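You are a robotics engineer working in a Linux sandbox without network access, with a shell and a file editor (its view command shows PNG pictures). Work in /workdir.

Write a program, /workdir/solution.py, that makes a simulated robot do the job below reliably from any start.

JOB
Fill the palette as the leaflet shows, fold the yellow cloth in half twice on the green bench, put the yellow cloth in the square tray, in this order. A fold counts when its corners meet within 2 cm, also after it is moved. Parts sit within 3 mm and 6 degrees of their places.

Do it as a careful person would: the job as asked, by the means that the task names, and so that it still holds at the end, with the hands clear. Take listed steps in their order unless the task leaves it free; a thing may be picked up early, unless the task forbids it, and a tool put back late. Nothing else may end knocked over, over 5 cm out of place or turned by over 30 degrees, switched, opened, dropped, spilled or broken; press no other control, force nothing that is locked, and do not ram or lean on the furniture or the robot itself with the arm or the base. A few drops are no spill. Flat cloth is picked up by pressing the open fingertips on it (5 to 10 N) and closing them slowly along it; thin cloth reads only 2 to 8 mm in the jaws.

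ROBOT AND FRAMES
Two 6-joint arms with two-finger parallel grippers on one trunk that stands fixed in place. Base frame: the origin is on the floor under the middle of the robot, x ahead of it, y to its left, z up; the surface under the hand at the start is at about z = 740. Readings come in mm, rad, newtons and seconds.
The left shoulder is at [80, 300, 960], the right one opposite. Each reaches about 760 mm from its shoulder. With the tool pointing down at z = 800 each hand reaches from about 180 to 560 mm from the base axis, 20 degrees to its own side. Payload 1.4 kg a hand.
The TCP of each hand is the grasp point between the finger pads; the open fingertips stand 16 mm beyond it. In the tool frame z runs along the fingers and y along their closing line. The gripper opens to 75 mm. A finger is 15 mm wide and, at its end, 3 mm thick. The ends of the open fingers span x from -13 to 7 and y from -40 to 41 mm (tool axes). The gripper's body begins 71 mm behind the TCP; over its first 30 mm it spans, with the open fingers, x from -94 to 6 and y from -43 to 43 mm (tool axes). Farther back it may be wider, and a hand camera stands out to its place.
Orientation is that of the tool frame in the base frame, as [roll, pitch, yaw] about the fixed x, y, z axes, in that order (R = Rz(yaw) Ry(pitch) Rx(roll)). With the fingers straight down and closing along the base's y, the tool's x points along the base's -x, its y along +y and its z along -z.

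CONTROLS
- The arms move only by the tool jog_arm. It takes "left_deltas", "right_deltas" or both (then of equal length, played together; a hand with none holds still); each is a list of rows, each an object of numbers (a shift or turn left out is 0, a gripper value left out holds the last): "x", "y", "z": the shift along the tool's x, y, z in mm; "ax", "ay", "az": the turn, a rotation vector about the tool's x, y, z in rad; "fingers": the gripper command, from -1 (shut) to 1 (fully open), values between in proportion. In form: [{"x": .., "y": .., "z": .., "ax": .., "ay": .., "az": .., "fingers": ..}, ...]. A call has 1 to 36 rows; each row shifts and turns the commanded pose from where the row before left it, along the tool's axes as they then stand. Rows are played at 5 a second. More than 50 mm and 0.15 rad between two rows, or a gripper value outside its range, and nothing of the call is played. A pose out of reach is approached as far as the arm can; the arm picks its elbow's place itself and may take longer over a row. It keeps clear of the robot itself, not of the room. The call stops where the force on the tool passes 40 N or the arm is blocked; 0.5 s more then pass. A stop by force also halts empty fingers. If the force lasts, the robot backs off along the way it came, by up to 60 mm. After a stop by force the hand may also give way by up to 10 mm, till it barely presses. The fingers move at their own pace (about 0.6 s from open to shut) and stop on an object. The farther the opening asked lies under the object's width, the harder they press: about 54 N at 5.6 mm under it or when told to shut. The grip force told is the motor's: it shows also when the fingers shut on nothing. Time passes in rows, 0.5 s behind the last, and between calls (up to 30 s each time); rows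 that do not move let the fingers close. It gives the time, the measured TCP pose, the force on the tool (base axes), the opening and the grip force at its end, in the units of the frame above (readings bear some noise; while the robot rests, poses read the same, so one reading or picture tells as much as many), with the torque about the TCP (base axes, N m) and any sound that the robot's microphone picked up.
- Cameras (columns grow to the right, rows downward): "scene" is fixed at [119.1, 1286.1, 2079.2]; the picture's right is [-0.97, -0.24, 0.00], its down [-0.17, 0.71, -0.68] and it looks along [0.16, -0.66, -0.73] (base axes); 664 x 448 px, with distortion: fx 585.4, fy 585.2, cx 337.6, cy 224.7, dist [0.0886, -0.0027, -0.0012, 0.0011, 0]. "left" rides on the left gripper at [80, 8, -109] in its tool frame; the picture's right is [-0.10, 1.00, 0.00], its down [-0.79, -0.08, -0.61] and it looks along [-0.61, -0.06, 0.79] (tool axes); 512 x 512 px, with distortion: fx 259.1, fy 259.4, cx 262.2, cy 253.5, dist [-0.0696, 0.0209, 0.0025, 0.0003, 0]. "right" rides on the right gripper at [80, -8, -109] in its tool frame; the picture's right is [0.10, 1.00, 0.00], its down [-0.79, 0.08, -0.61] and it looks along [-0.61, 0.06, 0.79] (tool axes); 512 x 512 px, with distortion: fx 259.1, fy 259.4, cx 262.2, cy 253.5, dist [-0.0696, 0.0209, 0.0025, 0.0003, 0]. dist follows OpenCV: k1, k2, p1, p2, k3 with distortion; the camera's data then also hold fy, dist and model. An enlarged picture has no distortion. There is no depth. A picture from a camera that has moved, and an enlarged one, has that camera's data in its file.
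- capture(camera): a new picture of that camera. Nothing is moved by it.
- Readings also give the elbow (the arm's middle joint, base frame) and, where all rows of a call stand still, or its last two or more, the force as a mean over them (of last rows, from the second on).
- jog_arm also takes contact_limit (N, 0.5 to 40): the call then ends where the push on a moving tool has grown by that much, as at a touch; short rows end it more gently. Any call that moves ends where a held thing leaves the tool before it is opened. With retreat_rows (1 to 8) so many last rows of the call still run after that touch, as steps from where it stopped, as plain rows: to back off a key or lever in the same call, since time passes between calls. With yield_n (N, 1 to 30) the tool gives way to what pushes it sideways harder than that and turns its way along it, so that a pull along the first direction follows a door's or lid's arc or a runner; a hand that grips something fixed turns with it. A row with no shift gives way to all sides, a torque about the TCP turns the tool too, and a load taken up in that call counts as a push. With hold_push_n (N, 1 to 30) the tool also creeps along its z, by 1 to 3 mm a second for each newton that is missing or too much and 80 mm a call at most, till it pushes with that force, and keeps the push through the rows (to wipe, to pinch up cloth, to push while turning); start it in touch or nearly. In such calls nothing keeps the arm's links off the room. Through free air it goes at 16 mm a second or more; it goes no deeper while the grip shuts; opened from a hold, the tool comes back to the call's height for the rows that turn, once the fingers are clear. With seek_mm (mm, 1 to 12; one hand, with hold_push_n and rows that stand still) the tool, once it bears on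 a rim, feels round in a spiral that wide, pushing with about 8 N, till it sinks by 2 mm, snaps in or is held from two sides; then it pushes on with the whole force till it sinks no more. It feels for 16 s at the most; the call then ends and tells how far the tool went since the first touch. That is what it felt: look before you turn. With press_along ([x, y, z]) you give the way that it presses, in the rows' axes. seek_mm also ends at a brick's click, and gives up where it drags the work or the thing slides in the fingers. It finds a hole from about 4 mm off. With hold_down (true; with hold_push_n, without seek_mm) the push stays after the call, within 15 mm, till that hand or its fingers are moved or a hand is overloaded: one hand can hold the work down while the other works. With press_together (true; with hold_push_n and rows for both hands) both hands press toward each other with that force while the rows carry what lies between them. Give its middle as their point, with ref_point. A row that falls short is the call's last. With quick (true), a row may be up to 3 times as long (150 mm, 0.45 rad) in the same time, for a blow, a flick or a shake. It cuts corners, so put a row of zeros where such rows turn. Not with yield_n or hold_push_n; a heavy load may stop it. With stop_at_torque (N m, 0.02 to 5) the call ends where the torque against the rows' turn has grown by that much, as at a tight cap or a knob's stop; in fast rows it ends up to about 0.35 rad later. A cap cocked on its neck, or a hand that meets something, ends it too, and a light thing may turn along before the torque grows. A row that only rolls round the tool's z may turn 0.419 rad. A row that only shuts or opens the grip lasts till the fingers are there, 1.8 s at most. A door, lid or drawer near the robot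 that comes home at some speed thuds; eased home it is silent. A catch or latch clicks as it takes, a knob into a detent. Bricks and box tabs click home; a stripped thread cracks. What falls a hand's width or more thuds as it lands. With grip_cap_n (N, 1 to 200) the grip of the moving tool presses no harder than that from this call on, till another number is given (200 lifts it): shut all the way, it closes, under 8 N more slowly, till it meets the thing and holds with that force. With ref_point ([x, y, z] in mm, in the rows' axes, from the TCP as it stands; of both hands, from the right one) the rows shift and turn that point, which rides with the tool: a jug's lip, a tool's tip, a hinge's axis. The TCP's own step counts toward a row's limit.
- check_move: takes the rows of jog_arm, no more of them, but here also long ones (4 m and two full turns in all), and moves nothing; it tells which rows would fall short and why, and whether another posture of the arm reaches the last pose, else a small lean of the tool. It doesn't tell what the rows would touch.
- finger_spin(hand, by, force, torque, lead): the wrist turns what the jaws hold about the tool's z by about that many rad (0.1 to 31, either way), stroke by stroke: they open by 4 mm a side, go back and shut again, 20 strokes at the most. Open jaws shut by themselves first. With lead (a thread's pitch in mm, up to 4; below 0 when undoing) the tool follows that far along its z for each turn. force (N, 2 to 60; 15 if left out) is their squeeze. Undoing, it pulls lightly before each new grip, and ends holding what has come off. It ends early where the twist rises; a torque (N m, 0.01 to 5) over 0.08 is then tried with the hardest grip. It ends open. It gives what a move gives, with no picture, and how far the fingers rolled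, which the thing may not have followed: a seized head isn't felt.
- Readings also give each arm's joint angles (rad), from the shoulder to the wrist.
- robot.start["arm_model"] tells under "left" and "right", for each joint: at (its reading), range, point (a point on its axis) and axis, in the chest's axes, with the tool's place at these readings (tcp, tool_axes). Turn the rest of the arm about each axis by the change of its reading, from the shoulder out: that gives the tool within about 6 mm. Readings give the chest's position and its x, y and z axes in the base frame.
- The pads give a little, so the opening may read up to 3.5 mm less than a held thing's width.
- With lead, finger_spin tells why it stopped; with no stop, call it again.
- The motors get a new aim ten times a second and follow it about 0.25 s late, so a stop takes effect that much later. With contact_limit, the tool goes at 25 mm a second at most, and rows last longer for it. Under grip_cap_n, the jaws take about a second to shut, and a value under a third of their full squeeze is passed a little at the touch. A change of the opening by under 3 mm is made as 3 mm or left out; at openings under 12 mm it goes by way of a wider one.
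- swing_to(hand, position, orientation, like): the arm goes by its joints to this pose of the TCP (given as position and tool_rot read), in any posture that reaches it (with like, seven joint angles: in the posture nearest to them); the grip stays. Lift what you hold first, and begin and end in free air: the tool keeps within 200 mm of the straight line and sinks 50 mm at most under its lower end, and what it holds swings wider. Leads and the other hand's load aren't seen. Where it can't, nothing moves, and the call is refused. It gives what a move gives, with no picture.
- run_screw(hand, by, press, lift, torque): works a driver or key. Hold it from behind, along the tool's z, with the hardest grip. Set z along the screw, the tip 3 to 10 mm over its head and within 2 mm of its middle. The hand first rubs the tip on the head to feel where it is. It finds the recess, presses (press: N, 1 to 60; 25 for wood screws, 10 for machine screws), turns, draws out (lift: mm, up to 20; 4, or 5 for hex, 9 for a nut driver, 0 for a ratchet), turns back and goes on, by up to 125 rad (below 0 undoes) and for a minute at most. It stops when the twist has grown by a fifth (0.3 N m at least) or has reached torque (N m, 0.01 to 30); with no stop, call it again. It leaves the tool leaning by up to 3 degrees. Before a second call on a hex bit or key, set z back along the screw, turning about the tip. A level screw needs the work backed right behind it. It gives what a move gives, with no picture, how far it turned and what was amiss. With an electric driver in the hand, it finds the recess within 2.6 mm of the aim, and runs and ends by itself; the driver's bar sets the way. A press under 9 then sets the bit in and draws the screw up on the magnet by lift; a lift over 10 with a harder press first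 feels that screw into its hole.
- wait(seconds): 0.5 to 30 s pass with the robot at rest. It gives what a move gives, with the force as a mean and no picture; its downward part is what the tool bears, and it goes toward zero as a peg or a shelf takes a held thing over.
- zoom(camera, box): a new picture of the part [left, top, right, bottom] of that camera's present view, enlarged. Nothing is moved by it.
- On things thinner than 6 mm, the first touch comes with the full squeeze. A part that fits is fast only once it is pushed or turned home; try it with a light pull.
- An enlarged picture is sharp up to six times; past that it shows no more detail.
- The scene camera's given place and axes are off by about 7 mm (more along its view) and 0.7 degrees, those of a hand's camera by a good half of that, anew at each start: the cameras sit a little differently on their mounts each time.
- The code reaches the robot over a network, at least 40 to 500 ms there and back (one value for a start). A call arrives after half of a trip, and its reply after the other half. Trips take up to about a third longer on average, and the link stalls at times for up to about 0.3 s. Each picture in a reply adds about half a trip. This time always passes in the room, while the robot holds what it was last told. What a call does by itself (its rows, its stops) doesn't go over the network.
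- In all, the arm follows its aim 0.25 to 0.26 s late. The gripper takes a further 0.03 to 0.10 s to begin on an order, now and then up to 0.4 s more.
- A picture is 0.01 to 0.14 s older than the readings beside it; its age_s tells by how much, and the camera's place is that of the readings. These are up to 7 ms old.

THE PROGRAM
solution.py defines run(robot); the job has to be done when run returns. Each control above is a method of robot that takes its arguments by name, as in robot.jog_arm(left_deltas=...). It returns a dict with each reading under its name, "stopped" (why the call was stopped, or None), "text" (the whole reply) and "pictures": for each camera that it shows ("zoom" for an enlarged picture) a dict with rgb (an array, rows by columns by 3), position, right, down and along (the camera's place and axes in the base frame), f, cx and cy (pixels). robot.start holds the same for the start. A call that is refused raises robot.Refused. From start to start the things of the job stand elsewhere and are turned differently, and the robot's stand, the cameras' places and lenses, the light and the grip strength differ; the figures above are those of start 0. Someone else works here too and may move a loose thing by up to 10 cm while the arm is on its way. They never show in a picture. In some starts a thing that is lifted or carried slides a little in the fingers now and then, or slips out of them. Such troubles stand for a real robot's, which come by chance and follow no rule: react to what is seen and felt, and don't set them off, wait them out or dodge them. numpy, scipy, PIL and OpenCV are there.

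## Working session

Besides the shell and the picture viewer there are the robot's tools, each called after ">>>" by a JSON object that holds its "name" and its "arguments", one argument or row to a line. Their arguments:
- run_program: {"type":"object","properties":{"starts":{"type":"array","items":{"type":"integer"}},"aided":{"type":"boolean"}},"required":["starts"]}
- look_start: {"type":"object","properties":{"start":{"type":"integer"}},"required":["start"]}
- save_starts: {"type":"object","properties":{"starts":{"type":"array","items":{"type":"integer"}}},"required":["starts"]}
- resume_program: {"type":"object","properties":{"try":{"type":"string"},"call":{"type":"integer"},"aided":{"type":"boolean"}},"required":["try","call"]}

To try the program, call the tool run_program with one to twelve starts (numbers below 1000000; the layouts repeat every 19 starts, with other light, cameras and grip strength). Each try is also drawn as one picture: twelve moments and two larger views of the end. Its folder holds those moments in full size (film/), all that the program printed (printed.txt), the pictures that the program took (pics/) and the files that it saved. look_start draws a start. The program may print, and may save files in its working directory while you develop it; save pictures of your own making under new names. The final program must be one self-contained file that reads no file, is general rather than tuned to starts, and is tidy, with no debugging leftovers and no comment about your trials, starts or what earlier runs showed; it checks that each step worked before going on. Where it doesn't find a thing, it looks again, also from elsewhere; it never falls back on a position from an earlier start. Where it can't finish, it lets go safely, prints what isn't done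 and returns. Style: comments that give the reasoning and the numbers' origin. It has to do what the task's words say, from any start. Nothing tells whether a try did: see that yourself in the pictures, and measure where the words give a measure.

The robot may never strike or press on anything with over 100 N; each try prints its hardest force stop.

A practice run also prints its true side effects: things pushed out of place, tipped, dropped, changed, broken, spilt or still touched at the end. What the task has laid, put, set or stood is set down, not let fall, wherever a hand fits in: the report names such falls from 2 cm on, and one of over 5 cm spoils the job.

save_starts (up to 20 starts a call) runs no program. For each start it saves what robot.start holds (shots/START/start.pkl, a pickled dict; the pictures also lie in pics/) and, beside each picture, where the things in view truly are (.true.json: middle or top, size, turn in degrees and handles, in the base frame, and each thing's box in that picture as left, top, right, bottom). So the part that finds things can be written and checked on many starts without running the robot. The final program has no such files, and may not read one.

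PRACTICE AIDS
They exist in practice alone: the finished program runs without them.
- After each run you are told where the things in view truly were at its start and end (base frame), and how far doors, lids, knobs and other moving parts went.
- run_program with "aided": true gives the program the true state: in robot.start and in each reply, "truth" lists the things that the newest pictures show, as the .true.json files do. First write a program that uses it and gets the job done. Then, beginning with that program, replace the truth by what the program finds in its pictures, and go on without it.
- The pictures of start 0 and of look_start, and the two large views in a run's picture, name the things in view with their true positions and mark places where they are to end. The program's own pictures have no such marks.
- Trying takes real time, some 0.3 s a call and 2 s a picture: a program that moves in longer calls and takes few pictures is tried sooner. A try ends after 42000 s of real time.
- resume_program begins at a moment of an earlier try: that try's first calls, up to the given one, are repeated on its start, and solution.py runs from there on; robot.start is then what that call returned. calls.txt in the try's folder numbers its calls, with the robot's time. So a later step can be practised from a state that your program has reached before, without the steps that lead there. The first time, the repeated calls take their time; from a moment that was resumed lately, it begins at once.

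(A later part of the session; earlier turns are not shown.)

>>> {"name": "resume_program", "arguments": {
  "try": "029_start21",
  "call": 144,
  "aided": true
}}

```text
start 21: the program ran to its end; ended at 212 s after 19 calls; force stops 0; side effects: quay tray was pushed out of place; quay cloth is still touched; picture: runs/030_start21/film.png
truly, at the start (base frame, mm): china palette middle [308.0, 375.0, 748.0], turned -95.0 degrees; yellow paint pan middle [577.0, 383.0, 749.0], turned 132.0 degrees; orange paint pan middle [397.0, 215.0, 749.0], turned -163.0 degrees; red paint pan middle [500.0, 348.0, 758.0], turned 0.0 degrees; purple paint pan middle [479.0, 419.0, 758.0], turned -91.0 degrees; blue paint pan middle [472.0, 226.0, 749.0], turned -121.0 degrees; green paint pan middle [441.0, 356.0, 758.0], turned 65.0 degrees; brown paint pan middle [548.0, 498.0, 754.0], turned 169.0 degrees; black paint pan middle [314.0, 205.0, 749.0], turned 27.0 degrees; yellow cloth middle [431.0, 45.0, 760.0], its own corners [[369.0, 46.0, 741.0], [443.0, -25.0, 741.0], [477.0, -25.0, 741.0], [461.0, 190.0, 741.0]], 28% lying open; green bench top [600.0, 300.0, 740.0], turned -90.0 degrees; square tray top [325.0, -214.0, 745.0], turned -85.0 degrees; pan board middle [465.0, 380.0, 744.0], turned -90.0 degrees; square tray middle [325.0, -214.0, 755.0], turned -85.0 degrees
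truly, at the end (base frame, mm): china palette middle [308.0, 375.0, 748.0], turned -95.0 degrees; yellow paint pan middle [577.0, 383.0, 749.0], turned 132.0 degrees; orange paint pan middle [397.0, 215.0, 749.0], turned -163.0 degrees; red paint pan middle [500.0, 348.0, 758.0], turned 0.0 degrees; purple paint pan middle [479.0, 419.0, 758.0], turned -91.0 degrees; blue paint pan middle [472.0, 226.0, 749.0], turned -121.0 degrees; green paint pan middle [441.0, 356.0, 758.0], turned 65.0 degrees; brown paint pan middle [548.0, 498.0, 754.0], turned 169.0 degrees; black paint pan middle [314.0, 205.0, 749.0], turned 27.0 degrees; yellow cloth middle [352.0, 7.0, 742.0], its own corners [[293.0, 165.0, 750.0], [281.0, -145.0, 743.0], [272.0, -149.0, 741.0], [285.0, 160.0, 755.0]], 51% lying open; green bench top [600.0, 300.0, 740.0], turned -90.0 degrees; square tray top [367.0, -328.0, 745.0], turned -90.0 degrees; square tray middle [367.0, -328.0, 755.0], turned -90.0 degrees; painted wood block middle [470.0, -300.0, 563.0], turned -90.0 degrees
EXC Disturbed('the hand fell short') [('main', 2287), ('trial', 2282), ('move', 313), ('move_both', 310)]
real 126 211.5
```

```bash
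cd /workdir; cat runs/030_start21/notes.txt | tail -40; tail -30 runs/030_start21/trace.txt; cat exp/e18.py; wc -l src/*.py
```

```text
START [[293, 165, 750], [282, -145, 746], [273, -149, 741], [285, 160, 755]] d [ 11  11 305 310 310 315] 0.51 762.0
TRIAL left [ 277.5 -150.9  740. ] [26.  -0.5  0. ] open 40 force 9 tilt 2.5 lean 0.4
    over slid [-2.4 -8.6 29. ] tilt 0.0 w 39.8 F [ 2.9 -0.8 17.2] [[0, 0, 0], [0, 0, 0], [0, 0, 0], [0, 0, 0]] log 1
  call 9 jog_arm stopped in row 6 (left hand): the arm was blocked (hand on the robot's body); the commanded pose is now the measured one [('stopped in row 6 (left hand)', "the arm was blocked (hand on the robot's body); the commanded pose is now the measured one")]
    down slid [-8.9 -8.9 29.8] tilt -1.1 w 39.8 F [ 0.7 -1.5  0.4] [[0, 0, 0], [0, 0, 0], [0, 0, 0], [0, 0, 0]] log 1
  call 10 jog_arm None [('left hand out of reach, approached as far as the arm can', "row 4 (row 4: the arm would meet the robot's body; short by 0.0 mm and 0.0 rad)")]
    pressed slid [ -3.9 -12.8  26.8] tilt -2.0 w 39.8 F [ 1.2 -0.5  4.8] [[0, 0, 0], [0, 0, 0], [0, 0, 0], [0, 0, 0]] log 1
    level slid [-5.2 -6.5 24.4] tilt 3.0 w 39.8 F [ 2.6 -2.2  5.6] [[0, 0, 0], [0, 0, 0], [0, 0, 0], [0, 0, 0]] log 2
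    shut slid [-6.3 -8.1 22.7] tilt 2.6 w 25.7 F [1.2 0.3 6.4] [[0, 0, 0], [0, 0, -1], [0, 0, 0], [0, 0, 0]] log 2
  call 15 jog_arm None [('left hand out of reach, approached as far as the arm can', "row 1 (row 1: the arm would meet the robot's body; short by 0.0 mm and 0.0 rad)")]
    shut slid [-6.4 -8.2 22.6] tilt 2.6 w 20.8 F [2.4 2.3 7.3] [[0, 0, 0], [0, 0, -1], [0, 0, 0], [0, 0, 0]] log 3
    shut slid [-7.3 -8.7 21.3] tilt 2.3 w 0.0 F [2.5 1.5 8.7] [[0, 0, 0], [-1, 0, -3], [-1, 0, 0], [0, 0, 0]] log 4
  call 19 jog_arm None [('left hand out of reach, approached as far as the arm can', "row 1 (row 1: the arm would meet the robot's body; short by 8.0 mm and 0.0 rad)")]
1  186.7 [377.5, 170.0, 1014.6] [377.7, -132.3, 1020.8] 74.9 74.9 -1.0 -1.9 [[293.0, 165.0, 750.0], [282.0, -145.0, 746.0], [273.0, -149.0, 741.0], [285.0, 160.0, 755.0]]
2  192.6 [377.6, 169.9, 1014.7] [218.9, -523.4, 1003.9] 74.9 74.9 -0.9 -0.4 [[293.0, 165.0, 750.0], [282.0, -145.0, 746.0], [273.0, -149.0, 741.0], [285.0, 160.0, 755.0]]
3  195.6 [307.1, -133.9, 796.6] [219.4, -523.0, 1005.1] 39.8 74.9 1.4 -1.1 [[293.0, 165.0, 750.0], [282.0, -145.0, 746.0], [273.0, -149.0, 741.0], [285.0, 160.0, 755.0]]
4  196.8 [306.9, -133.9, 796.7] [219.1, -523.3, 1005.1] 39.8 74.9 -0.3 -1.4 [[293.0, 165.0, 750.0], [282.0, -145.0, 746.0], [273.0, -149.0, 741.0], [285.0, 160.0, 755.0]]
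6  198.1 [301.7, -136.6, 781.0] [219.1, -523.3, 1005.1] 39.8 74.9 6.7 -0.1 [[293.0, 165.0, 750.0], [282.0, -145.0, 746.0], [273.0, -149.0, 741.0], [285.0, 160.0, 755.0]]
7  199.0 [302.0, -136.6, 780.7] [219.0, -523.3, 1005.1] 39.8 74.9 12.7 -0.3 [[293.0, 165.0, 750.0], [282.0, -145.0, 746.0], [273.0, -149.0, 741.0], [285.0, 160.0, 755.0]]
8  199.8 [302.4, -136.5, 780.6] [219.1, -523.3, 1005.1] 39.8 74.9 17.2 0.8 [[293.0, 165.0, 750.0], [282.0, -145.0, 746.0], [273.0, -149.0, 741.0], [285.0, 160.0, 755.0]]
9  202.2 [296.5, -136.4, 781.7] [219.2, -523.5, 1005.2] 39.8 74.9 0.4 -0.5 [[293.0, 165.0, 750.0], [282.0, -145.0, 746.0], [273.0, -149.0, 741.0], [285.0, 160.0, 755.0]]
10  203.7 [301.2, -140.2, 778.4] [219.2, -523.5, 1005.2] 39.8 74.9 4.8 0.6 [[293.0, 165.0, 750.0], [282.0, -145.0, 746.0], [273.0, -149.0, 741.0], [285.0, 160.0, 755.0]]
12  205.3 [300.1, -134.9, 777.0] [219.3, -523.4, 1005.2] 39.8 74.9 5.6 0.0 [[293.0, 165.0, 750.0], [282.0, -145.0, 746.0], [273.0, -149.0, 741.0], [285.0, 160.0, 755.0]]
13  206.8 [299.1, -136.4, 775.3] [219.2, -523.5, 1005.2] 25.7 74.9 6.4 -0.8 [[293.0, 165.0, 750.0], [282.0, -145.0, 745.0], [273.0, -149.0, 741.0], [285.0, 160.0, 755.0]]
15  208.1 [299.0, -136.5, 775.2] [219.2, -523.5, 1005.2] 20.8 74.9 7.3 1.3 [[293.0, 165.0, 750.0], [282.0, -145.0, 745.0], [273.0, -149.0, 741.0], [285.0, 160.0, 755.0]]
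17  210.4 [298.2, -136.9, 774.0] [219.2, -523.5, 1005.2] 0.0 74.9 8.7 0.2 [[293.0, 165.0, 750.0], [281.0, -145.0, 743.0], [272.0, -149.0, 741.0], [285.0, 160.0, 755.0]]
19  211.5 [298.3, -136.9, 774.3] [219.2, -523.5, 1005.2] 0.0 74.9 7.2 0.9 [[293.0, 165.0, 750.0], [281.0, -145.0, 743.0], [272.0, -149.0, 741.0], [285.0, 160.0, 755.0]]
def tilt_of(arm,way):
    y=arm.pose[:3,1]; return np.arcsin(y[2]*np.sign(y@way))/DEG
def trial(F,arm,corner,along,way,opening,force,tilt,lean,steps):
    rig=F.rig; pos=lambda p:pitched(min(((abs(l-lean),on_tips(p,hand_down(heading(way)-np.pi/2*np.sign(way[1]),l))) for l in np.arange(-.5,.75,.05) if F.bench.allows(arm,on_tips(p,hand_down(heading(way)-np.pi/2*np.sign(way[1]),l)),BENCH+25,.05,40)),key=lambda x:x[0])[1],-way,tilt*DEG)
    T=pos(corner+along+way*(opening/2-BEYOND))
    rig.move(arm,above(arm,BENCH+70),above(arm,BENCH+70,T),above(arm,BENCH+45,T),opening=opening)
    view=rig.look(arm,corner+along,200); corner=at_height(outermost(view,corner,-unit(way+unit(along)),45),BENCH); rim=outermost(view,corner+along,-way,32,8)
    T=pos(corner+along+way*((rim-corner-along)@way+opening/2-BEYOND)); before=own()
    def rep(tag,pic=True):
        note('   ',tag,'slid',tips_of(arm.pose)-tips_of(T),'tilt %.1f'%tilt_of(arm,way),'w',arm.width,'F',arm.force,(own()-before).astype(int).tolist(),'log',len(LOG))
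        if pic: rig.moved=False; rig.look(arm,tips_of(arm.pose),130)
    note('TRIAL',arm.name,corner,along,'open',opening,'force',force,'tilt',tilt,'lean',round(np.arccos(-T[2,2]),2))
    over=shifted(T,UP*14); rig.move(arm,over,step=20); rig.settle({arm:over},1.5,2); rep('over',False)
    rig.play({arm:[shifted(T,-UP*2)]},step=6,loaded=True); rep('down',False)
    down=[float(v) for v in T[:3,:3].T@-UP]; f=lambda ws:[{'fingers':finger_command(w)} for w in ws]
    rig.send({arm:f([opening]*8)},hold_push_n=force,press_along=down); rep('pressed')
    fix=T[:3,:3].T@np.cross(UP,-way)*(tilt-tilt_of(arm,way))*DEG
    rig.send({arm:[dict(ax=float(fix[0]),ay=float(fix[1]),az=float(fix[2]),fingers=finger_command(opening))]+f([opening]*2)},hold_push_n=force,press_along=down); rep('level',False)
    w=opening
    for to in steps:
        rig.send({arm:f(np.linspace(w,to,int((w-to)/4)+1)[1:])},hold_push_n=force,press_along=down); w=to; rep('shut')
    arm.opening,arm.aim=0,arm.read; start=at_height(tips_of(arm.pose),BENCH)
    rig.move(arm,shifted(arm.pose,UP*35+way*5),step=15); rep('up'); note('    held',apply(inverse(arm.pose),own()).astype(int).tolist())
    rig.move(arm,shifted(arm.pose,-UP*24-way*5),step=12); F.let_go([arm]); rep('free',False); rig.look(arm,start,160); report('    after')
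def main(rig,pal):
    LIMIT[:]=[200,4,1500]; F=restore(rig,pal,'029'); L,R=rig.arms; f=F.cloth.frame(); way=unit(f[2]+f[3]-f[0]-f[1]); far=np.cross(way,UP); report('START')
    rig.move(R,parked(R))
    trial(F,L,f[0],far*26,way,40,9,2.5,0.45,[26,12,0])
    f=f+(own().mean(0)-np.array(eval(open('notes.txt').readline().split('START')[1].split(' d ')[0])).mean(0))*[1,1,0]
    trial(F,L,f[3],far*26,-way,40,9,1.5,0.0,[26,12,0])
    rig.move(L,above(L),parked(L))
    trial(F,R,f[1],-far*22,way,40,9,1.5,-0.3,[26,12,0])
   353 src/10_base.py
   163 src/20_view.py
   246 src/30_calib.py
   191 src/35_bench.py
   225 src/40_pans.py
   317 src/45_fill.py
    49 src/50_tray.py
   188 src/60_clothsee.py
   409 src/70_fold.py
  2141 total
```

```bash
cd /workdir; cat src/10_base.py
```

```text
import cv2
import numpy as np
from scipy import ndimage
from scipy.optimize import least_squares
from scipy.spatial.transform import Rotation

# Lengths are in mm and angles in rad. A pose is a 4 x 4 matrix in the base frame.
DEG = np.pi / 180
UP = np.array([0.0, 0.0, 1.0])
BENCH = 740.0  # height of the bench top; the calibration takes it as its datum


class GiveUp(Exception):
    """A step can't be done."""


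class Disturbed(Exception):
    """A move didn't run as planned; the step has to look again and start over."""


# ------------------------------------------------------------------ geometry

def rot_x(a):
    c, s = np.cos(a), np.sin(a)
    return np.array([[1, 0, 0], [0, c, -s], [0, s, c]])


def rot_y(a):
    c, s = np.cos(a), np.sin(a)
    return np.array([[c, 0, s], [0, 1, 0], [-s, 0, c]])


def rot_z(a):
    c, s = np.cos(a), np.sin(a)
    return np.array([[c, -s, 0], [s, c, 0], [0, 0, 1]])


def rot(vector):
    return cv2.Rodrigues(np.array(vector, float))[0]


def rot_vector(R):
    return Rotation.from_matrix(R).as_rotvec()


def pose(p=(0, 0, 0), R=np.eye(3)):
    T = np.eye(4)
    T[:3, :3], T[:3, 3] = R, p
    return T


def inverse(T):
    return pose(-T[:3, :3].T @ T[:3, 3], T[:3, :3].T)


def apply(T, points):
    return np.asarray(points, float) @ T[:3, :3].T + T[:3, 3]


def shifted(T, by):
    return pose(T[:3, 3] + by, T[:3, :3])


def norm(v):
    return np.linalg.norm(v, axis=-1)


def unit(v):
    v = np.asarray(v, float)
    return v / np.maximum(norm(v), 1e-9)[..., None]


def heading(v):
    return np.arctan2(v[1], v[0])


def level(angle):
    """The level unit vector with that heading."""
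    return np.array([np.cos(angle), np.sin(angle), 0.0])


def wrap(angle):
    return (angle + np.pi) % (2 * np.pi) - np.pi


def at_height(xy, z):
    return np.array([xy[0], xy[1], z], float)


def hand_down(yaw, lean=0.0, toward=None):
    """Fingers down with the camera looking along `yaw`, then leant so that they point `toward` a heading."""
    toward = yaw if toward is None else toward
    return rot_z(toward) @ rot_y(-lean) @ rot_z(yaw - toward) @ rot_y(np.pi)


# ------------------------------------------------------------------ the arms

# Link lengths of robot.start["arm_model"], brought to zero angles. Joints: base yaw, three
# parallel pitches, wrist yaw, roll. The left arm is the mirror image of the right one.
UPPER_ARM, FOREARM, WRIST, SHOULDER_OUT = 264.0, np.array([-60.0, 0, 245.0]), 74.0, 20.0
WRIST_TO_TCP = np.array([44.0, 0, 166.3])
# The joints' ranges. The arm is straight at an elbow angle of 0.24 rad; near that it jitters and may flip.
JOINT_LOW = np.array([-2.5, -1.53, 0.45, -1.53, -1.53, -2.05])
JOINT_HIGH = np.array([2.5, 2.05, 3.05, 1.53, 1.53, 2.05])
ROW_MM, ROW_RAD, CALL_ROWS = 45.0, 0.135, 36  # just inside the limits of jog_arm
ROW_JOINT = 0.16  # what a joint follows in one row without falling behind
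JAW = 75.0
# What the calibration expects of an arm (see Arm.set_errors), and the spread about it.
USUAL_ERRORS = np.r_[np.zeros(6), np.array([0.3, 0.1, 0.9]) * DEG, np.zeros(9)]
ERROR_SPREAD = np.r_[np.array([0.7, 0.6, 0.6, 2.0, 2.0, 3.0, 0.3, 0.3, 0.3]) * DEG,
                     np.full(3, 4.0), np.full(3, 0.4 * DEG), np.full(3, 4.0)]


def hand_points(opening):
    """Outermost points of a hand (tool axes): four of the fingertips, then finger roots, camera and wrist motors."""
    tip, root = opening / 2 + 2.5, max(43, opening / 2 + 30)
    return np.array([[x, side * y, z] for x, y, z in
                     [(6, tip, 16), (-4, tip, 16), (10, root, -68), (-94, root, -68), (98, 22, -95), (98, 22, -130),
                      (-95, 45, -170), (5, 45, -170), (-95, 45, -280), (5, 45, -280)] for side in (-1, 1)], float)


class Arm:
    """Kinematics of one arm, and the map between the poses that are read and the true ones."""

    def __init__(self, name, start):
        self.name = name
        self.side = 1 if name == "left" else -1
        self.base = np.array([60.0, 300.0 * self.side, 960.0])
        self.update(start)
        self.aim = self.read                # the commanded pose, in the terms of the readings
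        self.opening = self.width           # the commanded opening
        self.given_mount = inverse(self.read) @ camera_pose(start["pictures"][name])
        self.white_balance = np.ones(3, np.float32)
        self.set_errors(USUAL_ERRORS)
        self.lens = View(start["pictures"][name], self)

    def update(self, reply):
        turn = Rotation.from_euler("xyz", reply[self.name + "_tool_rot"]).as_matrix()
        self.read = pose(reply[self.name + "_position"], turn)
        self.width = reply[self.name + "_gripper_width"]
        self.force = np.array(reply[self.name + "_ft_force"])

    def set_errors(self, errors):
        """Six joint zero errors, three sags, the camera's shift and turn, and the TCP's error amid its work space."""
        self.errors = errors
        middle = self.joints(pose(self.base + [330, 0, -160], hand_down(0)))
        self.offset = errors[15:18] + (self.forward(middle) - self.forward(middle + self.bend(middle)))[:3, 3]
        self.mount = pose(self.given_mount[:3, 3] + errors[9:12], rot(errors[12:15]) @ self.given_mount[:3, :3])

    def bend(self, q):
        """How far the links stand from their motors: a zero error, and a sag that grows with the lever."""
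        upper, fore, hand = np.sin(q[1]), np.sin(q[1] + q[2] - 0.24), np.sin(q[1] + q[2] + q[3])
        levers = [0, upper + 0.6 * fore + 0.2 * hand - 0.8, fore + 0.3 * hand - 0.9, hand, 0, 0]
        return self.errors[:6] + np.r_[0, self.errors[6:9], 0, 0] * levers

    def forward(self, q):
        pitch = np.cumsum(q[1:4])
        wrist = (rot_y(pitch[0]) @ UP * UPPER_ARM + rot_y(pitch[1]) @ FOREARM
                 + rot_y(pitch[2]) @ UP * WRIST + [SHOULDER_OUT, 0, 0])
        R = rot_z(q[0]) @ rot_y(pitch[2]) @ rot_x(q[4]) @ rot_z(q[5])
        return pose(self.base + rot_z(q[0]) @ wrist + R @ WRIST_TO_TCP, R)

    def joints(self, T):
        """The elbow-up joint angles of a pose; too far away, they are those of the straight arm."""
        wrist = T[:3, 3] - T[:3, :3] @ WRIST_TO_TCP - self.base
        yaw = heading(wrist)
        M = rot_z(-yaw) @ T[:3, :3]
        pitch = np.arctan2(M[0, 2], M[2, 2]) % (2 * np.pi)
        out = norm(wrist[:2]) - SHOULDER_OUT - WRIST * np.sin(pitch)
        up = wrist[2] - WRIST * np.cos(pitch)
        fore = norm(FOREARM)
        bow = np.arccos(np.clip((out ** 2 + up ** 2 - UPPER_ARM ** 2 - fore ** 2) / (2 * UPPER_ARM * fore), -1, 1))
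        shoulder = np.arctan2(out, up) - np.arctan2(fore * np.sin(bow), UPPER_ARM + fore * np.cos(bow))
        elbow = bow + np.arctan2(-FOREARM[0], FOREARM[2])
        return np.array([yaw, shoulder, elbow, pitch - shoulder - elbow,
                         -np.arcsin(np.clip(M[1, 2], -1, 1)), np.arctan2(M[1, 0], M[1, 1])])

    def true_of(self, read):
        q = self.joints(read)
        return shifted(self.forward(q + self.bend(q)), self.offset)

    def motors_for(self, T):
        q = self.joints(shifted(T, -self.offset))
        return q - self.bend(q - self.bend(q))

    def read_of(self, T):
        return self.forward(self.motors_for(T))

    def slack(self, T):
        """How far (rad) the nearest joint is from its end at a true pose; below 0 it is out of reach."""
        q = self.joints(shifted(T, -self.offset))
        both = np.array([q, q - self.bend(q)])  # the links have their stops, the motors their ranges
        # Near the straight arm, the elbow turns about three times as fast as the other joints.
        return min((both - JOINT_LOW).min(), (JOINT_HIGH - both).min(), (q[2] - JOINT_LOW[2]) / 3)

    def within_reach(self, T):
        """A waypoint in free air, or the nearest that the joints allow."""
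        if self.slack(T) > 0.02:
            return T
        q = np.clip(self.joints(shifted(T, -self.offset)), JOINT_LOW + 0.12, JOINT_HIGH - 0.12)
        return shifted(self.forward(q), self.offset)

    @property
    def pose(self):
        return self.true_of(self.read)

    @property
    def goal(self):
        """The true pose that the present command stands for."""
        return self.true_of(self.aim)

    def between(self, start, q_end, share):
        """A straight line for the TCP, with the turn of a move by joints, which never winds the wrist up."""
        q_start = self.joints(start)
        by_joints = self.forward(q_start + share * (q_end - q_start))
        straight = pose((1 - share) * start[:3, 3] + share * self.forward(q_end)[:3, 3], by_joints[:3, :3])
        for part in np.linspace(1, 0, 11):
            T = shifted(by_joints, part * (straight[:3, 3] - by_joints[:3, 3]))
            q = self.joints(T)
            if np.all(q > JOINT_LOW) and np.all(q < JOINT_HIGH):
                break
        return T


class Rig:
    """The robot: moves in true poses, and pictures with true camera poses."""

    def __init__(self, robot):
        self.robot = robot
        self.left, self.right = Arm("left", robot.start), Arm("right", robot.start)
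        self.arms = (self.left, self.right)
        self.moved = False

    def other(self, arm):
        return self.right if arm is self.left else self.left

    def take(self, reply):
        for arm in self.arms:
            arm.update(reply)
        return reply

    def wait(self, seconds=0.5):
        self.take(self.robot.wait(seconds=seconds))

    def rest(self):
        """Waits till the hands stand still. Once they were seen to swing, one calm reading may be chance."""
        needed = int(self.moved)
        for _ in range(12):
            if needed == 0:
                break
            before = [arm.read for arm in self.arms]
            self.wait()
            gone = max(norm(arm.read[:3, 3] - T[:3, 3]) for arm, T in zip(self.arms, before))
            needed = needed - 1 if gone < 0.5 else 1 + (gone > 1.5)
        self.moved = False

    def send(self, rows, **options):
        """Plays rows ({arm: list}); gives why they were stopped, or None."""
        self.moved = True
        for first in range(0, len(next(iter(rows.values()))), CALL_ROWS):
            deltas = {arm.name + "_deltas": part[first:first + CALL_ROWS] for arm, part in rows.items()}
            reply = self.take(self.robot.jog_arm(**deltas, **options))
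            if reply["stopped"] or "out of reach" in reply["text"]:
                return reply["stopped"] or "the hand fell short"
        return None

    def play(self, paths, step=ROW_MM, opening=None, loaded=False, **options):
        """Moves the arms together through true poses ({arm: [poses]}), `step` mm a row at most.

        `loaded` tells that the hands are meant to end held back by something.
        """
        aims = {arm: [arm.aim] for arm in paths}
        for ends in zip(*paths.values()):
            if any(arm.slack(T) < 0 for arm, T in zip(paths, ends)):
                raise Disturbed("a pose is out of reach")
            goals = [arm.motors_for(T) for arm, T in zip(paths, ends)]
            count = 1
            while True:
                legs = [[aims[arm][-1]] + [arm.between(aims[arm][-1], q, (i + 1) / count) for i in range(count)]
                        for arm, q in zip(paths, goals)]
                steps = [inverse(a) @ b for leg in legs for a, b in zip(leg, leg[1:])]
                turns = [np.abs(np.diff([arm.joints(T) for T in leg], axis=0)).max() for arm, leg in zip(paths, legs)]
                excess = max(max(norm(d[:3, 3]) / step, norm(rot_vector(d[:3, :3])) / ROW_RAD) for d in steps)
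                excess = max(excess, min(max(turns) / ROW_JOINT, 30 / count)) / (3 if options.get("quick") else 1)
                if excess <= 1:
                    break
                count = int(np.ceil(count * excess))
            for arm, leg in zip(paths, legs):
                aims[arm] += leg[1:]
        rows = {}
        for arm, chain in aims.items():
            if opening is not None:
                arm.opening = opening
            steps = [inverse(a) @ b for a, b in zip(chain, chain[1:])]
            rows[arm] = [dict(zip(("x", "y", "z", "ax", "ay", "az", "fingers"),
                                  map(float, [*d[:3, 3], *rot_vector(d[:3, :3]), finger_command(arm.opening)])))
                         for d in steps]
        stopped = self.send(rows, **options)
        for arm, chain in aims.items():
            # The robot doesn't tell its command, and shifts it at stops and after pressing. In free
            # air the tool rests within 5 mm of it, so the readings draw the belief back.
            miss = inverse(chain[-1]) @ arm.read
            share = 1.0 if stopped else 0.0 if loaded else 1.0 if norm(miss[:3, 3]) > 7 else 0.4
            arm.aim = chain[-1] @ pose(share * miss[:3, 3], rot(share * rot_vector(miss[:3, :3])))
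        return stopped

    def move_both(self, paths, **options):
        stopped = self.play(paths, **options)
        if stopped:
            raise Disturbed(stopped)

    def move(self, arm, *path, **options):
        self.move_both({arm: list(path)}, **options)

    def settle(self, goals, within=1.5, tries=4):
        """Takes out what the joints' friction leaves between the hands and their poses ({arm: pose})."""
        for _ in range(tries):
            off = {arm: [T] for arm, T in goals.items() if norm(T[:3, 3] - arm.pose[:3, 3]) > within}
            if not off:
                return
            for arm in off:
                arm.aim = arm.read
            self.move_both(off)

    def fingers(self, arms, opening, rows=1, **options):
        """Brings the jaws to an opening, evenly over so many rows."""
        steps = {arm: [{"fingers": finger_command(w)} for w in np.linspace(arm.opening, opening, rows + 1)[1:]] for arm in arms}
        for arm in arms:
            arm.opening = opening
        return self.send(steps, **options)

    def look(self, arm, point=None, span=None):
        """A picture of a hand's camera; with a point, enlarged so that it is `span` mm wide there."""
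        self.rest()  # a picture is older than the pose that comes with it
        if point is None:
            picture = self.robot.capture(camera=arm.name)["pictures"][arm.name]
        else:
            local = apply(inverse(arm.pose @ arm.mount), point)
            half = np.clip(span / 2 * arm.lens.focal[0] / norm(local), 43, 255)
            middle = np.clip(arm.lens.pixels(local), half, 512 - half)
            box = [int(v) for v in (*(middle - half), *(middle + half))]
            picture = self.robot.zoom(camera=arm.name, box=box)["pictures"]["zoom"]
        arm.read = camera_pose(picture) @ inverse(arm.given_mount)
        return View(picture, arm)


def finger_command(opening):
    return float(np.clip(2 * opening / JAW - 1, -1, 1))


def camera_pose(picture):
    axes = np.column_stack([picture["right"], picture["down"], picture["along"]])
    return pose(picture["position"], Rotation.from_matrix(axes).as_matrix())
```

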